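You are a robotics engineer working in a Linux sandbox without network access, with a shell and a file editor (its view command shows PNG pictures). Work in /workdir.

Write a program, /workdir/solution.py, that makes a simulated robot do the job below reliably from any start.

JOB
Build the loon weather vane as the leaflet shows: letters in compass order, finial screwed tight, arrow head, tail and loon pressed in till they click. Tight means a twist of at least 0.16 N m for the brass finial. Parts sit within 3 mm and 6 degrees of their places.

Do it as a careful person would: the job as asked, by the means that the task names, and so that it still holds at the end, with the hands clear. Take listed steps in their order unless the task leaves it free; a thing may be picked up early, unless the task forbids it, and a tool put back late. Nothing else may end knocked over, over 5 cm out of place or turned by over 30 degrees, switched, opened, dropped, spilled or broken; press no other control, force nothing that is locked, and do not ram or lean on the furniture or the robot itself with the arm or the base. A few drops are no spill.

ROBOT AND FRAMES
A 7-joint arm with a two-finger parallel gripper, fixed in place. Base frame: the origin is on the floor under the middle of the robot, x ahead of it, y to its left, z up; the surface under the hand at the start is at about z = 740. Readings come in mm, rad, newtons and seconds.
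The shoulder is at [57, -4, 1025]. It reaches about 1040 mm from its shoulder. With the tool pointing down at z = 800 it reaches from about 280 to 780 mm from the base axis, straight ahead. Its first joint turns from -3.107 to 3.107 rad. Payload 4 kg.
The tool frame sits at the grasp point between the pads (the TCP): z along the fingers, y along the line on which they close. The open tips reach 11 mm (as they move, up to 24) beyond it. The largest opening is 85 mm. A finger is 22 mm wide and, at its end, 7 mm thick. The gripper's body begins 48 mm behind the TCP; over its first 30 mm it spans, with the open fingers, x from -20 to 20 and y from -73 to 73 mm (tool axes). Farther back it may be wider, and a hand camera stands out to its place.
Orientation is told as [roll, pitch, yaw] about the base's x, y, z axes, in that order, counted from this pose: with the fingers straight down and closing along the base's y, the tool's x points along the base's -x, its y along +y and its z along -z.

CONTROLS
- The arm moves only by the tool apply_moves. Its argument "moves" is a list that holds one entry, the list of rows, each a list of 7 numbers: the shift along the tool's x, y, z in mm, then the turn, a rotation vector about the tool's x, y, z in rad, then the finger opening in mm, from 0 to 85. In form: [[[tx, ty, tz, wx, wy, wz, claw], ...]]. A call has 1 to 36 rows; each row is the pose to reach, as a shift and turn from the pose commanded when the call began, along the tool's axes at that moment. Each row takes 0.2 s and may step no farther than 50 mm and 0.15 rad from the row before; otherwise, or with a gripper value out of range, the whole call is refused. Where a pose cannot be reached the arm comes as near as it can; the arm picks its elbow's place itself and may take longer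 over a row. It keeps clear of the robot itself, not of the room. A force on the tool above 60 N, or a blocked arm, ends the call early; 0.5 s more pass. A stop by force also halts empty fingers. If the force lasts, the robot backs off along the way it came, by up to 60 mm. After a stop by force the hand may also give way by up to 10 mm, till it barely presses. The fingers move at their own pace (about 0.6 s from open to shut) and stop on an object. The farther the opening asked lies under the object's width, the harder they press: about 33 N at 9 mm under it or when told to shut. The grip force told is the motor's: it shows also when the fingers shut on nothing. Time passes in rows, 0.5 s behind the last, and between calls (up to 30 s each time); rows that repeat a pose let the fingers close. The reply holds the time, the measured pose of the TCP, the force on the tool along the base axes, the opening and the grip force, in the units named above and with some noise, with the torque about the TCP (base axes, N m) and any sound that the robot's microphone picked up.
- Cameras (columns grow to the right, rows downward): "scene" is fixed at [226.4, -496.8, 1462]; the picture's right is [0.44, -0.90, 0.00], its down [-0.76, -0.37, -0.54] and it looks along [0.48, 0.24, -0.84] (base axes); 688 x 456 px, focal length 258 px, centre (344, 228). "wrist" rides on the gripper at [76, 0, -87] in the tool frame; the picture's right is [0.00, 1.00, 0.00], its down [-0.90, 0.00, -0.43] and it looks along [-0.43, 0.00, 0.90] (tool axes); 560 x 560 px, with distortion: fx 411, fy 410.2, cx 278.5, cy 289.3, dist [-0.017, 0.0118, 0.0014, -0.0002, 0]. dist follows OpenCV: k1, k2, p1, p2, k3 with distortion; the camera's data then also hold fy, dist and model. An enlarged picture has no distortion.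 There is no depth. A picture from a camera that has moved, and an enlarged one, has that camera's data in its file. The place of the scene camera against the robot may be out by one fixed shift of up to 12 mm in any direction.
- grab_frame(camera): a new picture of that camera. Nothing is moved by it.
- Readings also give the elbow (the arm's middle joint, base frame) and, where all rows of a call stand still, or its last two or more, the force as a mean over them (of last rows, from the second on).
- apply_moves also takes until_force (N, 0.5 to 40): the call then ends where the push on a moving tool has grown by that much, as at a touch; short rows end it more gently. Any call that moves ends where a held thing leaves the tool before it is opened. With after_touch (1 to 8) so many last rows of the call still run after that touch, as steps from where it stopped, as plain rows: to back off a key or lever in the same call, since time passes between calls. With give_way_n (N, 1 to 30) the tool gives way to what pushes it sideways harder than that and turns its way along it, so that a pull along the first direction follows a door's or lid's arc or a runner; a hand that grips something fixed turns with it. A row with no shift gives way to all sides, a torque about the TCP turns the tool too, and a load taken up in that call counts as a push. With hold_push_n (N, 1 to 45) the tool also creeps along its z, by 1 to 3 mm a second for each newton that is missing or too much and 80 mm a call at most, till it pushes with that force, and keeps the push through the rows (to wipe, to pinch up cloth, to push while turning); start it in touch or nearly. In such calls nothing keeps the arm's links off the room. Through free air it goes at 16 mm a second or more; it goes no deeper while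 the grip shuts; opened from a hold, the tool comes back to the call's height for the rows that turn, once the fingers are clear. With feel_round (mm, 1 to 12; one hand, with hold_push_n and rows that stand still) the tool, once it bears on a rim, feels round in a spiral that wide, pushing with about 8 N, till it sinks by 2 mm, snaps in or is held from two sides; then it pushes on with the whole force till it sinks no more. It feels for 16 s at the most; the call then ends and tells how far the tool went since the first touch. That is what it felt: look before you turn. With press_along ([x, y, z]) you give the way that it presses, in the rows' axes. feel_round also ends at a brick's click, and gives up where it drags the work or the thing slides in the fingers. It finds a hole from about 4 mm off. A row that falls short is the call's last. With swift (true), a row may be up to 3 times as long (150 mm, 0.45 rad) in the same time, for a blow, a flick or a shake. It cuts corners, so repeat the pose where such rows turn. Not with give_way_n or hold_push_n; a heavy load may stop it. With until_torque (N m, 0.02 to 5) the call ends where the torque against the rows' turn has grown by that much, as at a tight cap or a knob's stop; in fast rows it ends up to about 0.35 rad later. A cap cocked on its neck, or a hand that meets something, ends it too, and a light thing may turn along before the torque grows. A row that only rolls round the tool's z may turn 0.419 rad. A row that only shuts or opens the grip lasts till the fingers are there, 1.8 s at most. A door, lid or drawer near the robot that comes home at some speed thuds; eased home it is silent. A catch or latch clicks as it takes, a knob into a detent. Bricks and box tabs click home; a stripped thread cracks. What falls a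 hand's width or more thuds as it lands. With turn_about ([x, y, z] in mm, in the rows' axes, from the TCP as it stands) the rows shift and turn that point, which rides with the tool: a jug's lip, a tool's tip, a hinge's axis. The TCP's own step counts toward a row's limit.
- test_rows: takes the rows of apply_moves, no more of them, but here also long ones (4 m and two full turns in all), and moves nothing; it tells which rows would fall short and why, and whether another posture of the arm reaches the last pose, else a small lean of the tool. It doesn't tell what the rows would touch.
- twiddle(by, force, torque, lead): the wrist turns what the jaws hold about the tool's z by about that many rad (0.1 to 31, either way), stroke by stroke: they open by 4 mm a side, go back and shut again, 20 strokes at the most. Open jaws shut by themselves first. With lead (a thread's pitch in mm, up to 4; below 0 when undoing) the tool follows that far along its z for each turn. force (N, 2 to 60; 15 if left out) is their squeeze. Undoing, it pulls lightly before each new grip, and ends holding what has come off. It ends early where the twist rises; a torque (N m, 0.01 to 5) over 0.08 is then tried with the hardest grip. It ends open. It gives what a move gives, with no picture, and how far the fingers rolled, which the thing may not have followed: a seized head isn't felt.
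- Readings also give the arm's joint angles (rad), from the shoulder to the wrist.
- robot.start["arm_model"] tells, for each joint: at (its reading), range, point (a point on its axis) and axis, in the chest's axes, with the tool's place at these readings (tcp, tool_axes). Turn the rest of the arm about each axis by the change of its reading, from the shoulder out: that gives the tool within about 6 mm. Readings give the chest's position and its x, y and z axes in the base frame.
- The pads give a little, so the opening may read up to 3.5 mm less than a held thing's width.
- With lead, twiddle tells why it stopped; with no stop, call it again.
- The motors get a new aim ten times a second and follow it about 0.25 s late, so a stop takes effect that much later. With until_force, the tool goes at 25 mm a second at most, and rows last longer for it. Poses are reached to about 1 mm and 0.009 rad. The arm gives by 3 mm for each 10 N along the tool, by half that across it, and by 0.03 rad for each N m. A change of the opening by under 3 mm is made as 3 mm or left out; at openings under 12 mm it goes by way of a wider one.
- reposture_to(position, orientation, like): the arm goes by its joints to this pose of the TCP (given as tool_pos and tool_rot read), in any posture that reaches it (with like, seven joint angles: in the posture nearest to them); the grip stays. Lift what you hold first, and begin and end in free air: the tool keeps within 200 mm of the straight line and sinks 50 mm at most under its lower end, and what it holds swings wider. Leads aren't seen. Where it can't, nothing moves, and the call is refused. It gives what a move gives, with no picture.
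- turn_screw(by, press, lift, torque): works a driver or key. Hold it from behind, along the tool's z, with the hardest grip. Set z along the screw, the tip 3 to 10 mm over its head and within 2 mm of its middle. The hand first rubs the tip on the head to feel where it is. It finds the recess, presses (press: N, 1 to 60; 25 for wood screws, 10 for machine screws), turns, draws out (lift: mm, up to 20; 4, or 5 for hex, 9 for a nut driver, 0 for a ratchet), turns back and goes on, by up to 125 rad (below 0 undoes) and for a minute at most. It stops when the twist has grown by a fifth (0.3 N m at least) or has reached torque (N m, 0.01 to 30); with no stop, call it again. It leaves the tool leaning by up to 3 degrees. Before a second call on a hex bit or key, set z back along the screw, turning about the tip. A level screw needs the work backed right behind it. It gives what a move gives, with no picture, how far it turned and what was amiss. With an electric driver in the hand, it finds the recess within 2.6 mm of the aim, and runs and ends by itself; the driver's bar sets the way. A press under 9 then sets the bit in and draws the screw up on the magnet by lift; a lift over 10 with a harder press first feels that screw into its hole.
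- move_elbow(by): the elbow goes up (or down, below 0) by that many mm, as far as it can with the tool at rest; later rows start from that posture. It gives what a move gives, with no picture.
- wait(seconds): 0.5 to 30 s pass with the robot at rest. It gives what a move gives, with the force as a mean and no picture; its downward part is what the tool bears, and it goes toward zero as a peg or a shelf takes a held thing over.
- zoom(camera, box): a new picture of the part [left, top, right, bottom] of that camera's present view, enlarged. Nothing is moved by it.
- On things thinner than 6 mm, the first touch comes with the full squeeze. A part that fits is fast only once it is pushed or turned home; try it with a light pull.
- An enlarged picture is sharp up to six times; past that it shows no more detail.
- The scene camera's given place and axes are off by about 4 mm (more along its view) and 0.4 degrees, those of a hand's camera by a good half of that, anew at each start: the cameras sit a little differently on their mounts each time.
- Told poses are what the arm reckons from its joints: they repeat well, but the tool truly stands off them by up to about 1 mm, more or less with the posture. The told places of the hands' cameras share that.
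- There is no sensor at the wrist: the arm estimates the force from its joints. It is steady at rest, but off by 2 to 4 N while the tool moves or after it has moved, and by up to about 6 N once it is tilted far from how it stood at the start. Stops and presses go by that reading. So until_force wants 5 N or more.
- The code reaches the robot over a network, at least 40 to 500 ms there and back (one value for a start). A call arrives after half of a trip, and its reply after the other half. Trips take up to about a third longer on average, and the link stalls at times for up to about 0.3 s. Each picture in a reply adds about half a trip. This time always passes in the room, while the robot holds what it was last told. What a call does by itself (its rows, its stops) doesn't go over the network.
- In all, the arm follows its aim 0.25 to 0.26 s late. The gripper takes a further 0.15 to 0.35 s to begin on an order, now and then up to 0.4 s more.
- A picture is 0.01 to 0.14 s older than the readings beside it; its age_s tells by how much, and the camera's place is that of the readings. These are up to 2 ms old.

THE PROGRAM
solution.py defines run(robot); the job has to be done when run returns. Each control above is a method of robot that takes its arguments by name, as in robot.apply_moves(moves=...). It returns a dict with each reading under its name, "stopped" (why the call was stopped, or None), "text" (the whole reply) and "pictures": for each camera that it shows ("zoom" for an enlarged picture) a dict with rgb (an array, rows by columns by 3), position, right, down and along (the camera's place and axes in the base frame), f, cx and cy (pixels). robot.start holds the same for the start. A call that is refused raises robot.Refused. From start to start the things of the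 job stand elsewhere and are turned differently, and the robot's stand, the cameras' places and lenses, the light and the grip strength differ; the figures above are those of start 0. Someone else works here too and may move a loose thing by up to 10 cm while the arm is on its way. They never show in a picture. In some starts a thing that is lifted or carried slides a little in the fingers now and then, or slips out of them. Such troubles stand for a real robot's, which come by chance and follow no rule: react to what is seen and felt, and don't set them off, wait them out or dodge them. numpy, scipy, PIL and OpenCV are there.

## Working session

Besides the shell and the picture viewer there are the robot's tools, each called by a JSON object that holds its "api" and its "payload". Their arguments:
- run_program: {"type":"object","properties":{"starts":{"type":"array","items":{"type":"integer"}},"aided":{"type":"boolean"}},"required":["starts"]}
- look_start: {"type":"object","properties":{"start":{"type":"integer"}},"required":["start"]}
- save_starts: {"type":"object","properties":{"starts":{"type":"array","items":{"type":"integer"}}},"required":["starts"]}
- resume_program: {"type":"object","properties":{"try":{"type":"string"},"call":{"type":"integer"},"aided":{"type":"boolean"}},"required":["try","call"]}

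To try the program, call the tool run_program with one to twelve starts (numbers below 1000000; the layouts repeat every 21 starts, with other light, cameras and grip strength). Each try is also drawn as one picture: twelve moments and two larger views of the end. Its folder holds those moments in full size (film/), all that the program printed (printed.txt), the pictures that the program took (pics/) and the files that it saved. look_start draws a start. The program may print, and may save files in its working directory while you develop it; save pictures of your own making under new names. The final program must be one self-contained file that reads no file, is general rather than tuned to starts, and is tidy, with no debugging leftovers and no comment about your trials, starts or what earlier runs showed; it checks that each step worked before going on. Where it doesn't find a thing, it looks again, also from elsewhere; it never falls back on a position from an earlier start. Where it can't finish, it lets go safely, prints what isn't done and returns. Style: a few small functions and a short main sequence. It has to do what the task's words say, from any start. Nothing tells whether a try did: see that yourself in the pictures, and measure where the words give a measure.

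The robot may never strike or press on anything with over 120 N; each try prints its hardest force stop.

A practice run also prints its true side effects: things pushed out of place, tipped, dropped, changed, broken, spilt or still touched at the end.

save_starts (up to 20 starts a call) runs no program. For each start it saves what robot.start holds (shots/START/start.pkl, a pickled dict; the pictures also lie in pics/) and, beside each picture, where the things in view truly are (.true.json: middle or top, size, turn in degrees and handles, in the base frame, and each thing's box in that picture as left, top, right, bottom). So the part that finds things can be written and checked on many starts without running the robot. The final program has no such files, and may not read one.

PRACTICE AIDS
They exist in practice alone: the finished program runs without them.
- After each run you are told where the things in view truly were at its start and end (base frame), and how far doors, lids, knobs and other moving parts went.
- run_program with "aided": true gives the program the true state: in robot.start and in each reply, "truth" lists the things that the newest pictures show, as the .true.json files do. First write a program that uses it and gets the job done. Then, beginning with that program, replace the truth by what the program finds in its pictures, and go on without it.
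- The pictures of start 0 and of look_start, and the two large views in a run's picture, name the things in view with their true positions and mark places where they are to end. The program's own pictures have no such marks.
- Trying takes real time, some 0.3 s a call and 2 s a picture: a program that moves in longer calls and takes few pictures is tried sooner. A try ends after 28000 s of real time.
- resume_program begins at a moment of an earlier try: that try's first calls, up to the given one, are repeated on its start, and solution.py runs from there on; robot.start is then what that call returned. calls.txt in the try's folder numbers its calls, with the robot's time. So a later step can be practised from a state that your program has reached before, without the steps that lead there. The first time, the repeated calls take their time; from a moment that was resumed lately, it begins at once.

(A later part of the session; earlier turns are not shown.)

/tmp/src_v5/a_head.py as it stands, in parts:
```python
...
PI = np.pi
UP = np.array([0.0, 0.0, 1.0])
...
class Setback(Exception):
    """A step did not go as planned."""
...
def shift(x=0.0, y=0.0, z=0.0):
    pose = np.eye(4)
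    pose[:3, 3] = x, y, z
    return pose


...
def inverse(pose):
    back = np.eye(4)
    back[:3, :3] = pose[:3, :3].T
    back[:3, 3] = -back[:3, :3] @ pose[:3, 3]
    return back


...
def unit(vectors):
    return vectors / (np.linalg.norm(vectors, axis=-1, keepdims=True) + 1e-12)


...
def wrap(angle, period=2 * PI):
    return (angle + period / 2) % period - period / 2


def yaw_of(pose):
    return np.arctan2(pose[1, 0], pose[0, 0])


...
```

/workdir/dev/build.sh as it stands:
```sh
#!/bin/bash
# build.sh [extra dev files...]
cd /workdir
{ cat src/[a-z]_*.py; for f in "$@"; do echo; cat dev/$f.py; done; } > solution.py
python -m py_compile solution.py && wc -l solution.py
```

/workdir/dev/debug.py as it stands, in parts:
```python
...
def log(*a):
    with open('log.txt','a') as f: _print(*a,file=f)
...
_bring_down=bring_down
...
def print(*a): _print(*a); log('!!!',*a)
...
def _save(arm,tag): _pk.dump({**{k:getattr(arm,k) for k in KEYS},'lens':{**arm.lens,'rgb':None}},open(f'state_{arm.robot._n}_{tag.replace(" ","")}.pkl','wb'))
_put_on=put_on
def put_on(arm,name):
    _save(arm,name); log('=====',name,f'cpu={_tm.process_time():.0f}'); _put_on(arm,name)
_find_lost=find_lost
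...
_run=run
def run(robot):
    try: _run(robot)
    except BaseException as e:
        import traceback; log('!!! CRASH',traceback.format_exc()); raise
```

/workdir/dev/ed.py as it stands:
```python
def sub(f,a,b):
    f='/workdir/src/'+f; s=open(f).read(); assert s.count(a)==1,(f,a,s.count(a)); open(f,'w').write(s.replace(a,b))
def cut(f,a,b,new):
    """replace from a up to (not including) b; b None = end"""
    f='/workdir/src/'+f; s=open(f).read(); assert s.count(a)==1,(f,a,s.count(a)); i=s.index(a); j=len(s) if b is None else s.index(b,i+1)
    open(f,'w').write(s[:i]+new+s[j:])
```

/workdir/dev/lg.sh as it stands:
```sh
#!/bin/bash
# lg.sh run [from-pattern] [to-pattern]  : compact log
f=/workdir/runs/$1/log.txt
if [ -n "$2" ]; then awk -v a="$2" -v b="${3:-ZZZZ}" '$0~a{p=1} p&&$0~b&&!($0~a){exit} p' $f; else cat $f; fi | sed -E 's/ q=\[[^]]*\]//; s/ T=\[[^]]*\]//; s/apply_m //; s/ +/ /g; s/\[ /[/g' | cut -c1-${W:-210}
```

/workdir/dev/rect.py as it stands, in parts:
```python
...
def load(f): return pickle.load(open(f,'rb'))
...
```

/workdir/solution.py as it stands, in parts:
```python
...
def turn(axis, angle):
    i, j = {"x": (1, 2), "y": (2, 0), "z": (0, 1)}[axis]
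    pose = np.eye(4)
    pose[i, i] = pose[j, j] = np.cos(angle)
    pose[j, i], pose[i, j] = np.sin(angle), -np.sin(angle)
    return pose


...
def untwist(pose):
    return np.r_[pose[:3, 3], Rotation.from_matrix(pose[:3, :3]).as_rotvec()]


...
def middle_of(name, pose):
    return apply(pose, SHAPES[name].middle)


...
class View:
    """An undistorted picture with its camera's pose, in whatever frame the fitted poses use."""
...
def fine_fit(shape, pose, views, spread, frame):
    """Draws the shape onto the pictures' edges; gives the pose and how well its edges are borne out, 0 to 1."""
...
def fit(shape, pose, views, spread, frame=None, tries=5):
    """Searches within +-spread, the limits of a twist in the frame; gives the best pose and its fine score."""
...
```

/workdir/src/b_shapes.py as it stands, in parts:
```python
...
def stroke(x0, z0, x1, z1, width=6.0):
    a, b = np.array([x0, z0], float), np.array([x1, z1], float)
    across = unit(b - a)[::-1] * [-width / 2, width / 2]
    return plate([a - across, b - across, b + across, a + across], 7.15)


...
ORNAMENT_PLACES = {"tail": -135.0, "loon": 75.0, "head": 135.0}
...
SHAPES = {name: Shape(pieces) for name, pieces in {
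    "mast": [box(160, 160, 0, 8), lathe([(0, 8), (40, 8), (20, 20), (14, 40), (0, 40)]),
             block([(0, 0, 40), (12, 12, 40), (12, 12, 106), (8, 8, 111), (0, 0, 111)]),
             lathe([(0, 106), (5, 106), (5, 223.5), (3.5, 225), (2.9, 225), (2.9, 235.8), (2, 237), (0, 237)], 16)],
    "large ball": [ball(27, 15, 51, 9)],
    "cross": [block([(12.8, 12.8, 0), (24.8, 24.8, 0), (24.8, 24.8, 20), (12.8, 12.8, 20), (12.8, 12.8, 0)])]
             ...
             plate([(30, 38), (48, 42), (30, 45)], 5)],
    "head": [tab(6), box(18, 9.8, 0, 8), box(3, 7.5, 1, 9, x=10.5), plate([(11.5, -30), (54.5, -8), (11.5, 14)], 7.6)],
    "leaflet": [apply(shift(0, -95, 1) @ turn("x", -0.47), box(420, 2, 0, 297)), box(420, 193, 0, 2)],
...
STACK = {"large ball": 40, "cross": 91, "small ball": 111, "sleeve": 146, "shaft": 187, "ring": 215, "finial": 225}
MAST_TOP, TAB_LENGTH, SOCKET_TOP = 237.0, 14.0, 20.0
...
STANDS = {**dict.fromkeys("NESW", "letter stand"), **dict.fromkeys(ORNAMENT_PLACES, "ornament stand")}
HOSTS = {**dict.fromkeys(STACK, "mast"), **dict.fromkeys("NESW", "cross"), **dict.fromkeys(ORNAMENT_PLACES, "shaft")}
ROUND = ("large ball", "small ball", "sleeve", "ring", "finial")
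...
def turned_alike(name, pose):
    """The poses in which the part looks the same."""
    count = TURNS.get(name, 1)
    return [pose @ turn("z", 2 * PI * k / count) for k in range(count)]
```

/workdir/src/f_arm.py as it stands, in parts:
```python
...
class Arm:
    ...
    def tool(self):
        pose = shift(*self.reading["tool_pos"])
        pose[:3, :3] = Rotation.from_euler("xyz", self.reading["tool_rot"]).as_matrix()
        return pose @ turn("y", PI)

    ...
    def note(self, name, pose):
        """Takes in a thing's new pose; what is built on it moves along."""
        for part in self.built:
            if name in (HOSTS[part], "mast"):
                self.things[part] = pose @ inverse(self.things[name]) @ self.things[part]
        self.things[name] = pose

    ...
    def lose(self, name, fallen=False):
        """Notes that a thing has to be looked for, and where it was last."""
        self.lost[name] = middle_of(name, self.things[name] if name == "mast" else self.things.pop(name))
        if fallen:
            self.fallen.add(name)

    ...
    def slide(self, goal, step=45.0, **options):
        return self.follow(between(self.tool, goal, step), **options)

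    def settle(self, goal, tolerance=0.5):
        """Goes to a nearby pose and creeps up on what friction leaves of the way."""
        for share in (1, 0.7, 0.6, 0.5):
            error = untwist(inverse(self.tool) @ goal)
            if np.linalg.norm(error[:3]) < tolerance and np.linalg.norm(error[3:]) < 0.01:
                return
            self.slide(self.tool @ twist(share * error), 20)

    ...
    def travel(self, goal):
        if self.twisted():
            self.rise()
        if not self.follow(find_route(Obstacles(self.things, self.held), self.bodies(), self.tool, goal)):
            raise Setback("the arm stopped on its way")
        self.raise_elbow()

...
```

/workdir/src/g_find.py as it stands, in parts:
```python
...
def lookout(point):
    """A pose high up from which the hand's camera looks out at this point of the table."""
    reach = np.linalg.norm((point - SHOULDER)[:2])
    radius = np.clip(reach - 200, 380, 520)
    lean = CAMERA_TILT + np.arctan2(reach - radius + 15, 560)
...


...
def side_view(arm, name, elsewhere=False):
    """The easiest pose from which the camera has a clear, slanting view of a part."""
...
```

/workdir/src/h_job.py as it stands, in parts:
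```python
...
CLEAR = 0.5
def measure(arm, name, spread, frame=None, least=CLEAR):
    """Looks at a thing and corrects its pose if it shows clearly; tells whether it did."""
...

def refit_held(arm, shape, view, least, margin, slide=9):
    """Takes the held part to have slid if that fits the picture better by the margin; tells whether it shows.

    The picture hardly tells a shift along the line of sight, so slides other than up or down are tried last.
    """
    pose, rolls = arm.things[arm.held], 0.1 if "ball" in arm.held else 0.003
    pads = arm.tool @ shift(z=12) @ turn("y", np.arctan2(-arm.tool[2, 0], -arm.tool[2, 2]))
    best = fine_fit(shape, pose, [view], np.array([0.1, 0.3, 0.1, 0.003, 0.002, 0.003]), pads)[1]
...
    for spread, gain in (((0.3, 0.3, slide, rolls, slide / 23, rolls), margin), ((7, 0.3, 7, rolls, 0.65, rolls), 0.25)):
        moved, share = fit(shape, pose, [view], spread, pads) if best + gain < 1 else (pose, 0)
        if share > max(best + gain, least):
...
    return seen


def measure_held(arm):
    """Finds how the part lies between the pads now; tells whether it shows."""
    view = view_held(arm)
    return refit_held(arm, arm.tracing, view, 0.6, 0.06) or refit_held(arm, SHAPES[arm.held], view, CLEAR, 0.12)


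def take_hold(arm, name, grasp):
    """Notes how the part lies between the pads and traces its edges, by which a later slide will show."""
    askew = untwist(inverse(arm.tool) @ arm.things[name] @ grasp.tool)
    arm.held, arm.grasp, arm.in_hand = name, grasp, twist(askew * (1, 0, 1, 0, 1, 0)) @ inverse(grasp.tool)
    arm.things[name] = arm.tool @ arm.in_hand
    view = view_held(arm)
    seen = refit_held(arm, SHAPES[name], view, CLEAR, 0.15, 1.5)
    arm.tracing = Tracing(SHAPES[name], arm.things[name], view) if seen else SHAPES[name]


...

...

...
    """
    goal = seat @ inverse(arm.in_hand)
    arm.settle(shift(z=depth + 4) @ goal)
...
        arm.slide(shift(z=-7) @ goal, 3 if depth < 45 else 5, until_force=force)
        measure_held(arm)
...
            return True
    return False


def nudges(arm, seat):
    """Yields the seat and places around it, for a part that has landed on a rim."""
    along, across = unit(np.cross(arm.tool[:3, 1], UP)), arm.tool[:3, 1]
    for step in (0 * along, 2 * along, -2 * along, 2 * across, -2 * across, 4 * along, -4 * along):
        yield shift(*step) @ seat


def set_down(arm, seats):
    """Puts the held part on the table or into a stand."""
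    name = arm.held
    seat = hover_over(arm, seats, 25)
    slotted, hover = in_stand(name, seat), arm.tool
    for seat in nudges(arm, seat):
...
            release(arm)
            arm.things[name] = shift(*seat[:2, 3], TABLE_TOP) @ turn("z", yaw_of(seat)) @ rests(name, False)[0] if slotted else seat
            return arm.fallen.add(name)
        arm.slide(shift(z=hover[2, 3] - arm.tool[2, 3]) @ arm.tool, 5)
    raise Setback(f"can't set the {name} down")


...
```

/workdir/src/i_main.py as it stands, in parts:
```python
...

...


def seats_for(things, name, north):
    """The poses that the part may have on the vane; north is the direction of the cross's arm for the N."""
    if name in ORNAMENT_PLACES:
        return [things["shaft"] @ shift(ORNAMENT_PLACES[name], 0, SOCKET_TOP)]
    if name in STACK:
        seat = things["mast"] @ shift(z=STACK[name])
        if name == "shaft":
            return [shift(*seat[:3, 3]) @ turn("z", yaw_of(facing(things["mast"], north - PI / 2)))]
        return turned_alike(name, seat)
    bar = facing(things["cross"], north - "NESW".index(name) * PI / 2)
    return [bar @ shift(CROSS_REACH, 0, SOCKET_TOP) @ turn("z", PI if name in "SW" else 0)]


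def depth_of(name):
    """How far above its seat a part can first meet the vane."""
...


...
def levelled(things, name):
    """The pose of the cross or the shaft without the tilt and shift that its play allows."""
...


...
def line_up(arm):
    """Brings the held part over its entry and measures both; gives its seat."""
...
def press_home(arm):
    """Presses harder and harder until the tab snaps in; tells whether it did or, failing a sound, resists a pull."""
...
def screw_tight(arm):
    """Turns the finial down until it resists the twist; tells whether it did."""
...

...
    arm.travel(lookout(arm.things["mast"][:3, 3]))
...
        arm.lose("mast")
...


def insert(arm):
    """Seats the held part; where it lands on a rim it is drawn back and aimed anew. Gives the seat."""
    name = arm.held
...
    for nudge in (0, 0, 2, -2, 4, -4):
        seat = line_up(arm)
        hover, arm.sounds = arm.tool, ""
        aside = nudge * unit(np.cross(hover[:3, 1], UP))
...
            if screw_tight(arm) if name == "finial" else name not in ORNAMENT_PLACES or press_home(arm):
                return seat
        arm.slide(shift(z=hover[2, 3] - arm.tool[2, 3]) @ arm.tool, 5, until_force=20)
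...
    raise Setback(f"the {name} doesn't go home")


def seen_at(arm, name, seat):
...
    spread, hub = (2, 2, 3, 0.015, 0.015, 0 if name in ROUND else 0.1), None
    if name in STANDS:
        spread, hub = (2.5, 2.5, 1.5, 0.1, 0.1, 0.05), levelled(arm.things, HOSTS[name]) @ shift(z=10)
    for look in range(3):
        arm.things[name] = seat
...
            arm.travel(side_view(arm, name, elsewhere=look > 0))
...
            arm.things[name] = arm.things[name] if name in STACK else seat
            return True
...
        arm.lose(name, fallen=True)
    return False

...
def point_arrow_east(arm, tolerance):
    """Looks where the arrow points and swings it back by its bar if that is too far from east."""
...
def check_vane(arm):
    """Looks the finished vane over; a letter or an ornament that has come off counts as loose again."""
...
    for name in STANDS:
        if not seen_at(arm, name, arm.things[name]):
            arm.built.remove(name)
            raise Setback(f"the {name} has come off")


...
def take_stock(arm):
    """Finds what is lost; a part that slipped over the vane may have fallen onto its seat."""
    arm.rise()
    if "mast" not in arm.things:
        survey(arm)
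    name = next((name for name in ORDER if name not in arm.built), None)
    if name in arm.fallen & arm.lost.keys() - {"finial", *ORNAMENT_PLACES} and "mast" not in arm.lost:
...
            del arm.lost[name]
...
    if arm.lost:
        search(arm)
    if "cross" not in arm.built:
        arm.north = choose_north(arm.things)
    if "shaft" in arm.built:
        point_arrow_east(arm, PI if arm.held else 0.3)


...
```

View /tmp/m.png

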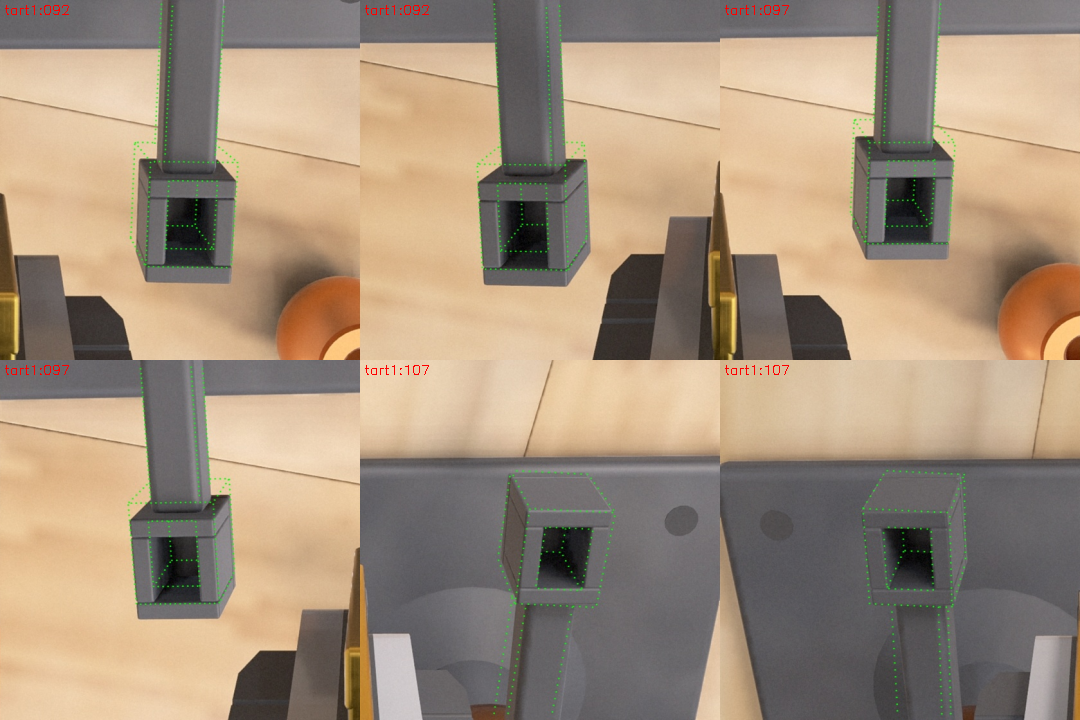

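```bash
cd /workdir; export OMP_NUM_THREADS=1 OPENBLAS_NUM_THREADS=1
cat > /tmp/e.py <<'EOF'
import sys; sys.path.insert(0,'dev')
from ed import *
sub('b_shapes.py','a + across], 7.6)','a + across], 7.15)')
sub('b_shapes.py','(11.5, 14)], 7.8)','(11.5, 14)], 7.6)')
sub('h_job.py','''            arm.things[arm.held], arm.in_hand, best = moved, inverse(arm.tool) @ moved, share
    return best > least''','''            arm.things[arm.held], arm.in_hand, seen = moved, inverse(arm.tool) @ moved, True
        best = max(best, share)
    return seen''')
sub('h_job.py','''0.003]), pads)[1]
''','''0.003]), pads)[1]
    seen = best > least
''')
cut('h_job.py','def bring_down','def nudges','''def bring_down(arm, seat, depth, forces, enough):
    """Lowers the held part from just above its entry until it bears; tells whether it came near enough to the seat.

    It tries the forces in turn, since a tab that wedges in a tipped socket goes on under a firmer push.
    """
    goal = seat @ inverse(arm.in_hand)
    arm.settle(shift(z=depth + 4) @ goal)
    for force in forces:
        arm.slide(shift(z=-7) @ goal, 3 if depth < 45 else 5, until_force=force)
        measure_held(arm)
        if arm.things[arm.held][2, 3] - seat[2, 3] < enough:
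            return True
    return False


''')
sub('h_job.py','''        if bring_down(arm, seat, TAB_LENGTH - 2 if slotted else 2, 6) < (1 if slotted else 12):''',
'''        if bring_down(arm, seat, TAB_LENGTH - 2 if slotted else 2, [6], 1 if slotted else 12):''')
cut('i_main.py','def insert','def put_on','''def measure_mast(arm):
    """Looks from above where the mast stands, as it may have been pushed."""
    arm.travel(lookout(arm.things["mast"][:3, 3]))
    if not measure(arm, "mast", (12, 12, 0, 0, 0, 0.06), least=0.4):
        arm.lose("mast")
        raise Setback("the mast isn't where it was")


def insert(arm):
    """Seats the held part; where it lands on a rim it is drawn back and aimed anew. Gives the seat."""
    name = arm.held
    forces, enough = [8, 14] if name in STANDS else [8], 9 if name == "finial" else 4
    for nudge in (0, 0, 2, -2, 4, -4):
        seat = line_up(arm)
        hover, arm.sounds = arm.tool, ""
        aside = nudge * unit(np.cross(hover[:3, 1], UP))
        if bring_down(arm, shift(*aside) @ seat, depth_of(name), forces, enough):
            if screw_tight(arm) if name == "finial" else name not in ORNAMENT_PLACES or press_home(arm):
                return seat
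        arm.slide(shift(z=hover[2, 3] - arm.tool[2, 3]) @ arm.tool, 5, until_force=20)
        measure_mast(arm)
    raise Setback(f"the {name} doesn't go home")


def seen_at(arm, name, seat):
    """Tells whether the part shows at this seat, whose host may tip; if not, it sticks askew above it or is lost."""
    spread, hub = (2, 2, 3, 0.015, 0.015, 0 if name in ROUND else 0.1), None
    if name in STANDS:
        spread, hub = (2.5, 2.5, 1.5, 0.1, 0.1, 0.05), levelled(arm.things, HOSTS[name]) @ shift(z=10)
    for look in range(3):
        arm.things[name] = seat
        if look or name in STANDS:
            arm.travel(side_view(arm, name, elsewhere=look > 0))
        if measure(arm, name, spread, hub) and abs(arm.things[name][2, 3] - seat[2, 3]) < (4 if name in STACK else 12):
            arm.things[name] = arm.things[name] if name in STACK else seat
            return True
    arm.things[name] = shift(z=12) @ seat
    if not measure(arm, name, (12, 2, 12, 0.1, 0.39, 0.13), arm.things[name] @ shift(*SHAPES[name].middle), 0.56):
        arm.lose(name, fallen=True)
    return False


''')
sub('i_main.py','''    arm.travel(lookout(arm.things["mast"][:3, 3]))
    arm.note("shaft"''','''    measure_mast(arm)
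    arm.note("shaft"''')
sub('i_main.py','''yaw_of(facing(things["cross"], north - PI / 2)))]''','''yaw_of(facing(things["mast"], north - PI / 2)))]''')
cut('i_main.py','def facing','def seats_for','''def facing(pose, direction):
    """The pose of the cross or the mast, turned by quarters till its x is nearest to this direction."""
    return min(turned_alike("cross", pose), key=lambda turned: abs(wrap(yaw_of(turned) - direction)))


''')
sub('i_main.py','point_arrow_east(arm, 0.06)','point_arrow_east(arm, 0.035)')
sub('i_main.py','''        place, seat = arm.lost[name], seats_for(arm.things, name, arm.north)[0]
        if np.linalg.norm((place - seat[:3, 3])[:2]) < 60 and seen_at(arm, name, seat):
            del arm.lost[name]
            arm.built.append(name)
''','''        seat = seats_for(arm.things, name, arm.north)[0]
        if np.linalg.norm((arm.lost[name] - seat[:3, 3])[:2]) < 60:
            del arm.lost[name]
            arm.built += [name] * seen_at(arm, name, seat)
''')
sub('../dev/debug.py','''def bring_down(*a):
    g=_bring_down(*a); log(f'  GAP {g:.1f}'); return g''','''def bring_down(arm,seat,*a):
    g=_bring_down(arm,seat,*a); log(f'  GAP {arm.things[arm.held][2,3]-seat[2,3]:.1f}'); return g''')
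EOF
python /tmp/e.py; dev/build.sh; cat dev/res.py; ls runs/025_start1/state*; ls runs/025_start6/state* | head -12; (python dev/y4.py 0 2 > /tmp/a.txt & python dev/y4.py 1 2 > /tmp/b.txt; wait; cat /tmp/a.txt /tmp/b.txt)
```

```text
1852 solution.py
# res.py run part  -> writes dev/state.py, prints the call number
import sys,glob,pickle,base64
f=sorted(glob.glob(f'/workdir/runs/{sys.argv[1]}/state_*_{sys.argv[2]}.pkl'),key=lambda f:int(f.split('state_')[1].split('_')[0]))[0]; n=int(f.split('state_')[1].split('_')[0])
S=pickle.load(open(f,'rb')); S['lens']={**S['lens'],'rgb':None}
open('/workdir/dev/state.py','w').write(f"FIRST={n}\nSTATE={base64.b64encode(pickle.dumps(S))!r}\n"); print('call',n)
runs/025_start1/state_121_cross.pkl
runs/025_start1/state_148_W.pkl
runs/025_start1/state_173_S.pkl
runs/025_start1/state_198_E.pkl
runs/025_start1/state_261_N.pkl
runs/025_start1/state_289_smallball.pkl
runs/025_start1/state_2_stock.pkl
runs/025_start1/state_320_sleeve.pkl
runs/025_start1/state_347_shaft.pkl
runs/025_start1/state_373_ring.pkl
runs/025_start1/state_403_finial.pkl
runs/025_start1/state_460_head.pkl
runs/025_start1/state_489_tail.pkl
runs/025_start1/state_524_loon.pkl
runs/025_start1/state_67_largeball.pkl
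runs/025_start1/state_96_cross.pkl
runs/025_start1/state_99_stock.pkl
runs/025_start6/state_123_W.pkl
runs/025_start6/state_150_S.pkl
runs/025_start6/state_177_E.pkl
runs/025_start6/state_204_N.pkl
runs/025_start6/state_215_stock.pkl
runs/025_start6/state_216_N.pkl
runs/025_start6/state_227_stock.pkl
runs/025_start6/state_228_N.pkl
runs/025_start6/state_253_smallball.pkl
runs/025_start6/state_282_sleeve.pkl
runs/025_start6/state_2_stock.pkl
runs/025_start6/state_308_shaft.pkl
022_start10/f107_N   before/new/free [4.  0.7 1. ]
023_start0/f145_finial HOLD  before/new/free [3.1 3.1 3.3]
023_start0/f146_finial   before/new/free [3.3 3.3 3. ]
023_start10/f128_shaft   before/new/free [3.8 0.6 0.2]
023_start10/f150_shaft   before/new/free [3.6 0.7 0.6]
023_start19/f374_N   before/new/free [4.9 4.9 1.9]
023_start19/f375_N   before/new/free [1.3 2.2 2.3]
024_start19/f123_shaft HOLD  before/new/free [1.  2.2 2.9]
024_start19/f141_finial HOLD  before/new/free [1.6 2.6 3.1]
024_start19/f191_tail   before/new/free [1.3 2.7 2.8]
024_start19/f203_tail   before/new/free [1.4 2.3 2.4]
024_start4/f158_head   before/new/free [7.7 7.7 6.8]
024_start4/f160_head   before/new/free [8.4 8.4 8. ]
024_start4/f162_head   before/new/free [8.4 8.4 6.7]
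024_start4/f163_head   before/new/free [8.2 8.2 4.9]
024_start4/f164_head   before/new/free [8.2 7.9 7. ]
024_start4/f166_head   before/new/free [6.9 6.9 7.4]
024_start4/f168_head   before/new/free [6.9 6.9 7.7]
024_start4/f169_head   before/new/free [7.6 7.6 6. ]
024_start4/f170_head   before/new/free [7.5 7.5 8. ]
024_start4/f172_head   before/new/free [6.7 6.7 7.3]
024_start4/f174_head   before/new/free [6.6 6.6 7.6]
024_start4/f175_head   before/new/free [7.4 7.4 5.1]
024_start4/f176_head   before/new/free [7.2 7.2 6.9]
024_start4/f178_head   before/new/free [7.5 7.5 7.9]
024_start4/f180_head   before/new/free [6.7 6.7 7.1]
024_start4/f181_head   before/new/free [6.9 6.9 7.8]
024_start4/f182_head   before/new/free [7.4 7.4 7.1]
024_start4/f184_head   before/new/free [7.2 7.2 7.4]
024_start4/f186_head   before/new/free [7.7 7.7 8.3]
024_start4/f187_head   before/new/free [7.6 7.6 7.8]
024_start6/f128_ring   before/new/free [2.2 2.8 0.4]
024_start6/f147_finial   before/new/free [9.9 1.3 1. ]
486 1.182073902427716 1.3642776036301107
022_start1/f095_N   before/new/free [6.  1.1 1.1]
022_start1/f101_smallball   before/new/free [3.  2.9 1.7]
022_start1/f137_finial   before/new/free [1.9 3.2 1.9]
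022_start9/f074_S   before/new/free [7.3 1.  1.1]
022_start9/f136_finial HOLD  before/new/free [3.  3.  2.3]
022_start9/f137_finial   before/new/free [2.5 3.1 2.2]
022_start9/f142_finial   before/new/free [4.2 0.4 0.3]
023_start1/f068_W   before/new/free [3.3 0.5 0.5]
023_start1/f185_finial HOLD  before/new/free [3.  3.  1.6]
023_start1/f186_finial   before/new/free [3.4 3.4 2.9]
023_start1/f187_finial   before/new/free [3.3 3.3 2.8]
023_start3/f066_W   before/new/free [3.  3.  1.9]
023_start3/f194_sleeve   before/new/free [3.4 3.4 3.4]
023_start3/f244_head   before/new/free [4.1 4.1 4.5]
024_start10/f083_E   before/new/free [6.6 6.6 9.9]
024_start10/f084_E   before/new/free [6.2 5.7 9.2]
024_start5/f509_S   before/new/free [8.4 6.2 7.3]
024_start5/f510_S   before/new/free [7.  7.  5.5]
024_start5/f551_S   before/new/free [4.  4.  0.8]
024_start5/f553_S   before/new/free [3.2 3.2 1. ]
024_start5/f554_S   before/new/free [3.8 3.8 0.9]
024_start5/f555_S   before/new/free [3.4 3.4 0.6]
024_start5/f556_S   before/new/free [3.8 3.8 1.8]
024_start5/f558_S   before/new/free [3.8 3.8 1.7]
024_start5/f559_S   before/new/free [4.1 4.1 3.6]
024_start5/f560_S   before/new/free [3.7 3.7 0.5]
024_start5/f561_S   before/new/free [4.6 4.6 1.4]
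024_start5/f563_S   before/new/free [3.9 3.9 3.5]
024_start5/f564_S   before/new/free [3.9 3.9 1.2]
024_start5/f620_shaft   before/new/free [3.9 1.3 0.4]
774 0.9235318809945453 1.0936226788010228
```

```bash
cd /workdir; python - <<'EOF'
import sys; sys.path.insert(0,'dev')
from ed import *
sub('../dev/debug.py','''    _save(arm,name); log('=====',name''','''    if name==globals().get('STOP'): raise KeyboardInterrupt
    _save(arm,name); log('=====',name''')
sub('../dev/debug.py','''    try: _run(robot)
''','''    try: _run(robot)
    except KeyboardInterrupt: pass
''')
EOF
python dev/res.py 025_start1 E; echo "STOP='small ball'" >> dev/state.py; dev/build.sh state debug
```

```text
call 198
1983 solution.py
```

{"api": "resume_program", "payload": {"try": "025_start1", "call": 198, "aided": true}}

```text
start 1: the program ran to its end; ended at 480 s after 61 calls; force stops 0; side effects: none; picture: runs/026_start1/film.png
truly, at the start (base frame, mm): weather vane mast middle [600.0, 229.0, 858.0], turned -78.0 degrees; large copper ball middle [752.0, 313.0, 765.0], turned 86.0 degrees; compass cross middle [680.0, 522.0, 750.0], turned -23.0 degrees; north letter middle [456.0, 409.0, 780.0], turned -93.0 degrees; east letter middle [463.0, 549.0, 780.0], turned -93.0 degrees; south letter middle [452.0, 339.0, 780.0], turned -93.0 degrees; west letter middle [459.0, 479.0, 781.0], turned -93.0 degrees; small copper ball middle [446.0, 131.0, 758.0], turned 43.0 degrees; long brass sleeve middle [490.0, 76.0, 761.0], turned -117.0 degrees; arrow shaft middle [739.0, -110.0, 754.0], turned -59.0 degrees; white bearing ring middle [453.0, -81.0, 744.0], turned 87.0 degrees; brass finial middle [494.0, 625.0, 754.0], turned -69.0 degrees; arrow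 head middle [600.0, -174.0, 777.0], turned -87.0 degrees; loon figure middle [593.0, -62.0, 804.0], turned -87.0 degrees; arrow tail middle [586.0, 52.0, 776.0], turned -87.0 degrees; letter holder middle [457.0, 444.0, 752.0], turned -93.0 degrees
truly, at the end (base frame, mm): weather vane mast middle [600.0, 229.0, 858.0], turned -78.0 degrees; large copper ball middle [600.0, 229.0, 805.0], turned 99.0 degrees; compass cross middle [600.0, 230.0, 841.0], turned 12.0 degrees; north letter middle [620.0, 134.0, 866.0], turned -78.0 degrees; east letter middle [504.0, 210.0, 866.0], turned -168.0 degrees; south letter middle [580.0, 326.0, 866.0], turned -78.0 degrees; west letter middle [697.0, 250.0, 867.0], turned -168.0 degrees; small copper ball middle [446.0, 131.0, 758.0], turned 43.0 degrees; long brass sleeve middle [490.0, 76.0, 761.0], turned -117.0 degrees; arrow shaft middle [739.0, -110.0, 754.0], turned -59.0 degrees; white bearing ring middle [453.0, -81.0, 744.0], turned 87.0 degrees; brass finial middle [494.0, 625.0, 754.0], turned -69.0 degrees; arrow head middle [600.0, -174.0, 777.0], turned -87.0 degrees; loon figure middle [593.0, -62.0, 804.0], turned -87.0 degrees; arrow tail middle [586.0, 52.0, 776.0], turned -87.0 degrees; ornament holder middle [593.0, -56.0, 763.0], turned -87.0 degrees
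```

```bash
cd /workdir; W=190 dev/lg.sh 026_start1 | grep "fit\|GAP\|until\|moved\|SLID" | head -50
```

```text
 fit001 E q=0.84 d=[-0.35 -0.44 -0. ] w=[-0. 0. 0.51] at=[462.59 548.86 780.5 ] yaw=-92.5 true=[463.0, 549.0, 780.0] -93.0 0
 fit002 E q=0.88 d=[-0.09 -0.21 0. ] w=[-0. -0. -0.12] at=[462.49 548.65 780.5 ] yaw=-92.6 true=[463.0, 549.0, 780.0] -93.0 0
#205 t=392 n=10 {'until_force': 10} p=[461.9 547.9 801.2] F=[-0.4 -1.8 0.4] g=22.0/0.0 
 fit003 E q=0.78 d=[0.01 0.07 -0.35] w=[-0. -1.72 0. ] at=[462.16 548.41 780.88] yaw=-92.9 true=[462.0, 549.0, 780.0] -93.0 0
 fit004 E q=0.91 d=[-0. 0.07 -0.05] w=[0.01 -1.11 -0. ] at=[504.79 211. 917.36] yaw=-168.5 true=[505.0, 211.0, 917.0] -168.0 0
 fit005 E q=0.92 d=[0.01 0.06 -0.31] w=[0.01 -3. -0. ] at=[503.53 210.17 898.87] yaw=-168.5 true=[504.0, 210.0, 899.0] -168.0 0
 fit006 cross q=0.67 d=[0.38 0.03 0. ] w=[0.43 -2.48 -0.59] at=[599.95 229.17 841.48] yaw=-79.3 true=[600.0, 230.0, 842.0] 11.0 4
 fit007 E q=0.93 d=[0.01 0.07 -0.38] w=[0.01 -3.2 -0. ] at=[503.4 210.85 898.64] yaw=-168.5 true=[504.0, 211.0, 899.0] -168.0 0
#225 t=422 n=13 {'until_force': 8} p=[502.7 210.6 882.9] F=[-2. -3. 2.2] g=8.1/35.6 
 * moved S [582.0, 328.0, 862.0] -78.0 4 -> [580.0, 326.0, 866.0] -79.0 3
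 * moved W [698.0, 251.0, 863.0] -169.0 4 -> [695.0, 248.0, 873.0] -169.0 3
 fit008 E q=0.92 d=[0.01 0.08 -0.04] w=[0.01 -1.16 -0. ] at=[503.25 210.62 862.05] yaw=-169.1 true=[504.0, 211.0, 862.0] -169.0 0
 GAP -6.0
 * moved cross [600.0, 230.0, 842.0] 11.0 4 -> [600.0, 229.0, 841.0] 11.0 0
 * moved E [504.0, 211.0, 862.0] -169.0 0 -> [504.0, 210.0, 866.0] -169.0 0
 * moved S [580.0, 326.0, 866.0] -79.0 3 -> [581.0, 326.0, 866.0] -79.0 0
 * moved W [695.0, 248.0, 873.0] -169.0 3 -> [697.0, 249.0, 867.0] -169.0 0
 fit009 E q=0.86 d=[0.37 0.63 -0.31] w=[2.76 1.97 0.14] at=[504.41 209.7 867.16] yaw=-169.1 true=[504.0, 210.0, 866.0] -169.0 0
 fit010 N q=0.79 d=[-0.31 -0.11 -0. ] w=[0. -0. 1.95] at=[455.7 409.22 780.5 ] yaw=-92.5 true=[456.0, 409.0, 780.0] -93.0 0
 fit011 N q=0.81 d=[0.18 0.05 0. ] w=[0. -0. -0.32] at=[455.88 409.27 780.5 ] yaw=-92.8 true=[456.0, 409.0, 780.0] -93.0 0
#238 t=446 n=11 {'until_force': 10} p=[456.3 409.6 798.6] F=[0. -0.4 -0.8] g=22.0/0.1 
 fit012 N q=0.82 d=[-0.01 -0.04 -0.8 ] w=[-0. -1.12 -0.01] at=[456.4 409.39 781.29] yaw=-92.5 true=[456.0, 409.0, 781.0] -92.0 0
 fit013 N q=0.91 d=[0.04 0.02 -0.03] w=[0. -0. 0.01] at=[617.84 132.7 916.93] yaw=-79.7 true=[618.0, 133.0, 917.0] -80.0 0
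 fit014 N q=0.88 d=[0.04 0.02 -0.02] w=[0.01 0.05 0.01] at=[618.54 133.07 897.82] yaw=-79.2 true=[619.0, 133.0, 898.0] -79.0 0
 fit015 cross q=0.72 d=[0.02 0.24 0.01] w=[-0.04 -0.25 0.54] at=[600.56 229.3 841.49] yaw=-78.7 true=[600.0, 229.0, 841.0] 11.0 0
 fit016 N q=0.89 d=[0.06 0.02 -0.04] w=[0. 0.05 0.01] at=[618.54 132.97 897.54] yaw=-79.2 true=[618.0, 133.0, 898.0] -79.0 1
#254 t=472 n=13 {'until_force': 8} p=[619.5 133.5 880. ] F=[-0.1 -1.5 0.9] g=8.1/35.9 
 * moved cross [600.0, 229.0, 841.0] 11.0 0 -> [600.0, 229.0, 842.0] 11.0 3
 * moved E [504.0, 210.0, 866.0] -169.0 0 -> [504.0, 208.0, 867.0] -169.0 3
 * moved S [581.0, 326.0, 866.0] -79.0 0 -> [581.0, 324.0, 873.0] -79.0 3
 * moved W [697.0, 249.0, 867.0] -169.0 0 -> [697.0, 247.0, 867.0] -169.0 3
 fit017 N q=0.86 d=[0.01 0.02 -0.01] w=[0. -0.01 0.01] at=[619.62 133.16 861.72] yaw=-78.6 true=[620.0, 133.0, 862.0] -79.0 0
 GAP -6.3
 * moved cross [600.0, 229.0, 842.0] 11.0 3 -> [600.0, 230.0, 841.0] 12.0 0
 * moved N [620.0, 133.0, 862.0] -79.0 0 -> [620.0, 134.0, 866.0] -78.0 0
 * moved E [504.0, 208.0, 867.0] -169.0 3 -> [504.0, 210.0, 866.0] -168.0 0
 * moved S [581.0, 324.0, 873.0] -79.0 3 -> [580.0, 326.0, 866.0] -78.0 0
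 * moved W [697.0, 247.0, 867.0] -169.0 3 -> [697.0, 250.0, 867.0] -168.0 0
 fit018 N q=0.76 d=[-0.41 0.41 0.08] w=[0.8 0.62 -0.1 ] at=[619.56 133.41 867.44] yaw=-78.8 true=[620.0, 134.0, 866.0] -78.0 0
```

```bash
cd /workdir; export OMP_NUM_THREADS=1 OPENBLAS_NUM_THREADS=1; dev/build.sh; cat > dev/y10.py <<'EOF'
import sys,pickle,glob,copy; sys.path.insert(0,'/workdir')
from solution import *
np.set_printoptions(precision=2,suppress=True,linewidth=190)
k,K=int(sys.argv[1]),int(sys.argv[2]); out=[]
for run in sorted(glob.glob('/workdir/runs/02[2-6]_*'))[k::K]:
    for f in sorted(glob.glob(run+'/f[0-9]*.pkl')):
        d=pickle.load(open(f,'rb'))
        if d['edges'] is None or not d['truth'] or d['name'] not in SHAPES or (d['spread'][4]==.65 and '/025' in f or '/026' in f and d['spread'][4]==.65): continue
        n=d['name']; v=d['views'][0]; V=View(cv2.imdecode(v[0],1),*v[1:4]); V.screens,V.focus,V.depth=v[4].astype(float),v[5],v[6]
        tool=d['frame']@shift(z=-12); pads=tool@shift(z=12)@turn('y',np.arctan2(-tool[2,0],-tool[2,2]))
        sh=copy.copy(SHAPES[n]); sh.edges=d['edges']; sh.triangles=np.empty((0,3,3)); r=.1 if 'ball' in n else .003
        q0=fine_fit(sh,d['pose'],[V],np.array([0.1,0.3,0.1,.003,.002,.003]),pads)[1]
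        if q0>.94: continue
        F=[(d['pose'],q0)]+[fit(sh,d['pose'],[V],(.3,.3,9,r,w,r),pads) for w in (.003,.39)]
        out.append((f[14:-4],[q for p,q in F],[np.linalg.norm(middle_of(n,p)-d['truth']['centre']) for p,q in F],[np.degrees(np.arccos(min(p[2,2],1))) for p,q in F],d['truth']['tilt'],[np.degrees(untwist(inverse(pads)@p@inverse(d['pose'])@pads)[4]) for p,q in F]))
pickle.dump(out,open(f'/tmp/y10_{k}.pk','wb'))
EOF
(python dev/y10.py 0 2 & python dev/y10.py 1 2; wait); python - <<'EOF'
import pickle,numpy as np
np.set_printoptions(precision=2,suppress=True,linewidth=190)
R=pickle.load(open('/tmp/y10_0.pk','rb'))+pickle.load(open('/tmp/y10_1.pk','rb')); print(len(R))
for f,q,e,t,T,w in R:
    if max(q[1:])>q[0]+.06: print(f'{f:28s}',np.array(q),np.array(e).round(1),np.array(t).round(1),T,round(w[2],1))
EOF
```

```text
1852 solution.py
Still running in the background as job /tmp/bash_jobs.1000/440fe1c078c6 (pid 10508).
```

```bash
cat /tmp/bash_jobs.1000/440fe1c078c6/stdout /tmp/bash_jobs.1000/440fe1c078c6/stderr | sed -E 's/ +/ /g; s/\[ /[/g; s/_start/_/' | cut -c1-110 | head -90
```

```text
1852 solution.py
1303
022_0/f130_cross [0.67 0.7 0.74] [0.9 0.7 0.8] [0.8 0.9 1.1] 1 -0.3
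022_10/f065_W [0.36 0.54 0.85] [3. 5.8 0.7] [0.2 0.2 4.5] 4 4.4
022_10/f069_W [0.78 0.82 0.85] [1.3 1.3 1.3] [0.2 0.2 0.2] 1 0.3
022_10/f098_E [0.72 0.77 0.79] [0.7 0.8 1.3] [0.3 0.3 0.4] 0 0.6
022_10/f107_N [0.37 0.63 0.85] [4. 1. 0.7] [0.2 0.2 3.3] 4 -3.2
023_0/f060_cross [0.53 0.68 0.7 ] [1.5 0.8 0.6] [0.5 0.5 1. ] 2 0.6
023_0/f087_E [0.85 0.91 0.91] [0.7 0.4 0.4] [0.3 0.3 0.4] 0 -0.1
023_0/f089_E [0.85 0.91 0.91] [0.5 0.3 0.4] [0.3 0.3 0.4] 0 -0.1
023_0/f097_N [0.85 0.85 0.91] [0.4 0.4 0.4] [0.2 0.3 0.7] 0 0.5
023_0/f100_N [0.83 0.83 0.9 ] [0.6 0.6 0.6] [0.2 0.2 0.7] 0 0.6
023_10/f102_N [0.82 0.87 0.88] [0.9 1. 0.9] [0.3 0.3 0.2] 0 -0.4
023_10/f128_shaft [0.39 0.55 0.76] [3.8 2. 0.6] [0.2 0.2 3.9] 4 -3.8
023_10/f150_shaft [0.44 0.57 0.81] [3.6 1.8 0.7] [0.2 0.2 4.3] 4 4.2
023_19/f051_largeball [0.85 0.91 0.91] [2. 2. 2.] [0.3 0.2 0.2] 0 0.0
023_19/f060_cross [0.5 0.69 0.83] [1.4 1.8 1.2] [0.6 0.6 1.4] 1 -0.8
023_19/f197_N [0.81 0.89 0.89] [1. 1.6 1.4] [0.2 0.2 0.7] 1 0.5
023_19/f199_N [0.83 0.91 0.91] [1.1 1.2 1. ] [0.4 0.4 0.6] 4 -0.8
023_19/f375_N [0.84 0.91 0.91] [1.3 2.1 2.2] [0.1 0.1 0.8] 3 0.7
023_19/f377_N [0.86 0.93 0.93] [1.4 2. 2.1] [0.2 0.2 0.2] 3 0.4
024_19/f051_largeball [0.44 0.75 0.77] [2.6 1.3 1.8] [0.2 0.3 1.1] 0 -0.9
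024_19/f065_W [0.78 0.79 0.86] [0.8 0.8 0.7] [0.2 0.2 0.5] 0 0.6
024_19/f101_N [0.83 0.84 0.9 ] [0.2 0.4 0.3] [0.2 0.2 0.9] 0 0.8
024_19/f191_tail [0.78 0.8 0.87] [1.3 1.1 2.7] [0. 0. 7.1] 0 -7.1
024_19/f193_tail [0.81 0.83 0.88] [2.9 2.9 2. ] [7.3 7.3 4. ] 0 3.3
024_19/f195_tail [0.74 0.77 0.87] [2.3 2.3 1.4] [0.2 0.2 3.8] 7 3.7
024_19/f203_tail [0.76 0.84 0.86] [1.4 2.1 2.3] [0.3 0.3 5.9] 2 -5.6
024_4/f085_E [0.72 0.78 0.84] [0.4 0.4 0.6] [0.2 0.2 1. ] 0 1.2
024_4/f086_E [0.81 0.82 0.88] [0.9 0.9 0.9] [0.2 0.2 0.3] 1 -0.4
024_4/f164_head [0.87 0.9 0.96] [8.2 8. 7.9] [0.2 0.2 0.8] 5 0.9
024_6/f047_largeball [0.13 0.33 0.68] [2.4 4.7 1.2] [0.2 0.3 6.1] 4 5.9
024_6/f051_largeball [0.57 0.76 0.82] [1.3 2.2 1.7] [0.3 0.4 0.4] 0 -0.7
024_6/f110_sleeve [0.82 0.89 0.9 ] [1.5 1. 0.5] [0.3 0.3 1.4] 0 1.2
024_6/f128_ring [0.09 0.61 0.75] [2.2 2.2 2.8] [0.1 0.1 3.6] 2 3.6
024_6/f129_ring [0.16 0.83 0.84] [1.9 0.3 0.3] [0.4 0.4 0.7] 1 0.3
024_6/f137_finial [0.4 0.83 0.84] [2.1 1.1 1.2] [90. 90. 90.] 90 5.8
024_6/f147_finial [0.13 0.59 0.63] [9.9 1.7 0.9] [0.4 0.4 2.5] 2 2.8
024_6/f182_tail [0.59 0.85 0.87] [2.4 0.6 0.5] [0.3 0.3 1.2] 1 -1.0
025_2/f104_smallball [0.43 0.73 0.78] [1.6 1. 1.5] [0.1 0.3 4.4] 0 4.3
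025_2/f153_head [0.76 0.76 0.87] [1.2 1.2 2.7] [0.1 0.1 3.8] 1 -3.7
025_2/f156_head [0.73 0.75 0.84] [3.1 4.1 0.6] [0.3 0.3 3.6] 4 3.4
025_2/f161_head [0.76 0.78 0.85] [0.8 0.9 2.9] [0.3 0.3 3.5] 0 -3.7
025_7/f163_head [0.67 0.69 0.75] [0.6 0.6 2.2] [0.1 0.1 3.2] 0 -3.3
025_7/f173_tail [0.77 0.84 0.84] [0.7 1.7 2.2] [0.3 0.3 3.5] 0 -3.7
025_7/f177_tail [0.72 0.86 0.92] [1.6 2.1 0.6] [0.5 0.5 5.2] 2 4.9
025_7/f186_loon [0.83 0.87 0.89] [0.7 0.7 0.7] [0.2 0.2 0.7] 1 0.5
022_1/f051_largeball [0.52 0.78 0.86] [0.8 0.9 0.6] [0.1 0.6 1.2] 0 1.0
022_1/f095_N [0.35 0.88 0.89] [6. 1.3 1.1] [0.8 0.8 1. ] 0 0.2
022_1/f101_smallball [0.25 0.36 0.67] [3. 7.5 2.9] [0.2 0.5 6. ] 1 6.2
022_1/f137_finial [0.35 0.72 0.74] [1.9 3.3 3.2] [0.2 0.2 0.3] 1 -0.1
022_1/f168_finial [0.33 0.79 0.8 ] [2.5 0.9 0.9] [0.3 0.3 0.1] 0 -0.2
022_1/f174_head [0.73 0.78 0.83] [2.1 1.8 2. ] [0.3 0.3 1.9] 2 -1.6
022_9/f047_largeball [0.19 0.32 0.73] [1.4 6.3 1.4] [0.4 0.2 6.5] 4 6.2
022_9/f050_largeball [0.2 0.35 0.72] [2.5 2.8 1.4] [0.1 1.5 5.2] 2 5.2
022_9/f074_S [0.37 0.62 0.84] [7.3 0.8 1. ] [0.4 0.4 3.2] 2 3.4
022_9/f075_S [0.84 0.84 0.91] [0.3 0.3 0.3] [0.2 0.2 1. ] 1 -1.0
022_9/f077_S [0.84 0.84 0.91] [0.4 0.4 0.5] [0.2 0.2 1. ] 1 -1.0
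022_9/f078_S [0.84 0.84 0.91] [0.5 0.4 0.4] [0.2 0.2 1.2] 1 -1.2
022_9/f113_sleeve [0.29 0.71 0.9 ] [1.3 3. 1.6] [0.1 0.1 2.5] 0 -2.4
022_9/f119_shaft [0.45 0.71 0.76] [1.9 0.6 0.4] [0.3 0.3 1.2] 1 -1.2
022_9/f137_finial [0.42 0.83 0.83] [2.5 3.1 3.1] [0.1 0.1 0.2] 1 0.1
022_9/f142_finial [0.21 0.72 0.72] [4.2 0.2 0.4] [0.2 0.2 0.4] 0 -0.2
023_1/f051_largeball [0.81 0.9 0.89] [0.6 0.6 0.7] [0.3 0.3 0.7] 0 0.4
023_1/f068_W [0.31 0.52 0.84] [3.3 4.6 0.5] [0. 0. 5.1] 5 5.1
023_1/f110_N [0.77 0.77 0.86] [0.5 0.5 0.6] [0.1 0.1 1.1] 0 1.1
023_1/f111_N [0.79 0.81 0.89] [0.3 0.3 0.1] [0.2 0.3 0.7] 1 -0.6
023_1/f139_sleeve [0.78 0.9 0.91] [0.7 0.8 0.7] [0.4 0.4 0.1] 0 -0.3
023_1/f144_sleeve [0.48 0.71 0.91] [0.6 0.7 0.6] [0.2 0.2 2. ] 2 -2.1
023_1/f149_sleeve [0.56 0.83 0.92] [0.4 0.8 0.4] [0.5 0.5 1.4] 1 1.0
023_1/f154_sleeve [0.76 0.88 0.93] [0.9 0.7 0.9] [0.2 0.2 1. ] 1 -0.8
023_18/f117_sleeve [0.87 0.93 0.94] [0.8 0.7 0.7] [0.3 0.3 0.1] 0 0.4
023_18/f154_head [0.73 0.76 0.86] [1.5 1.5 2.1] [0.1 0.1 1.8] 1 1.9
023_3/f130_sleeve [0.78 0.85 0.87] [0.8 1. 1.1] [0.2 0.2 0.2] 0 -0.4
023_3/f135_sleeve [0.85 0.89 0.92] [0.7 0.5 0.7] [0.4 0.4 0.5] 1 -0.5
023_3/f145_sleeve [0.23 0.6 0.94] [0.4 1.9 0.7] [0.3 0.3 4. ] 4 -3.9
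023_3/f150_sleeve [0.24 0.65 0.91] [0.8 0.9 0.4] [0.3 0.3 3. ] 3 3.1
023_3/f155_sleeve [0.26 0.65 0.95] [0.7 1.9 0.9] [0.2 0.2 3.5] 3 -3.7
023_3/f175_sleeve [0.67 0.9 0.92] [0.2 0.8 0.5] [0.4 0.4 0.3] 0 0.3
023_3/f180_sleeve [0.47 0.73 0.94] [0.8 1.1 0.9] [0.7 0.7 2.2] 2 1.5
023_3/f185_sleeve [0.25 0.53 0.87] [1.2 3.3 1.5] [0.2 0.2 6.6] 5 -6.7
024_10/f065_W [0.66 0.74 0.82] [0.4 1.1 0.2] [0.2 0.2 1.1] 0 1.0
024_10/f074_S [0.76 0.76 0.82] [0.6 0.6 0.6] [0.4 0.5 0.7] 0 0.3
024_10/f075_S [0.71 0.73 0.78] [0.7 0.6 0.8] [0.2 0.2 0.6] 0 -0.8
024_10/f084_E [0.84 0.9 0.91] [6.2 5.7 5.7] [0.1 0.1 0.2] 8 0.1
024_10/f184_sleeve [0.35 0.7 0.91] [2.3 1.7 0.9] [0.1 0.1 1.7] 1 -1.8
024_10/f223_ring [0.69 0.75 0.86] [0.5 0.6 0.9] [0.1 0.1 2.8] 3 -2.9
024_10/f269_loon [0.76 0.85 0.89] [0.7 0.6 0.6] [0.3 0.3 0.9] 1 0.6
024_3/f051_largeball [0.87 0.93 0.95] [0.6 0.7 0.6] [0.5 0.4 0.1] 0 -0.4
024_3/f074_S [0.71 0.77 0.79] [0.6 0.5 0.6] [0.2 0.2 1. ] 0 0.9
```

```bash
cd /workdir; cat > /tmp/e.py <<'EOF'
import sys; sys.path.insert(0,'dev')
from ed import *
sub('h_job.py','def refit_held(arm, shape, view, least, margin, slide=9):','def refit_held(arm, shape, view, least, slide=9):')
sub('h_job.py','if that fits the picture better by the margin;','if that fits the picture clearly better;')
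sub('h_job.py','slide / 23, rolls), margin)','slide / 23, rolls), 0.15)')
sub('h_job.py','view, 0.6, 0.06) or refit_held(arm, SHAPES[arm.held], view, CLEAR, 0.12)','view, 0.6) or refit_held(arm, SHAPES[arm.held], view, CLEAR)')
sub('h_job.py','view, CLEAR, 0.15, 1.5)','view, CLEAR, 1.5)')
EOF
python /tmp/e.py; dev/build.sh debug; rm -rf runs/02[0-3]_*/pics runs/024_*/pics
```

```text
1979 solution.py
```

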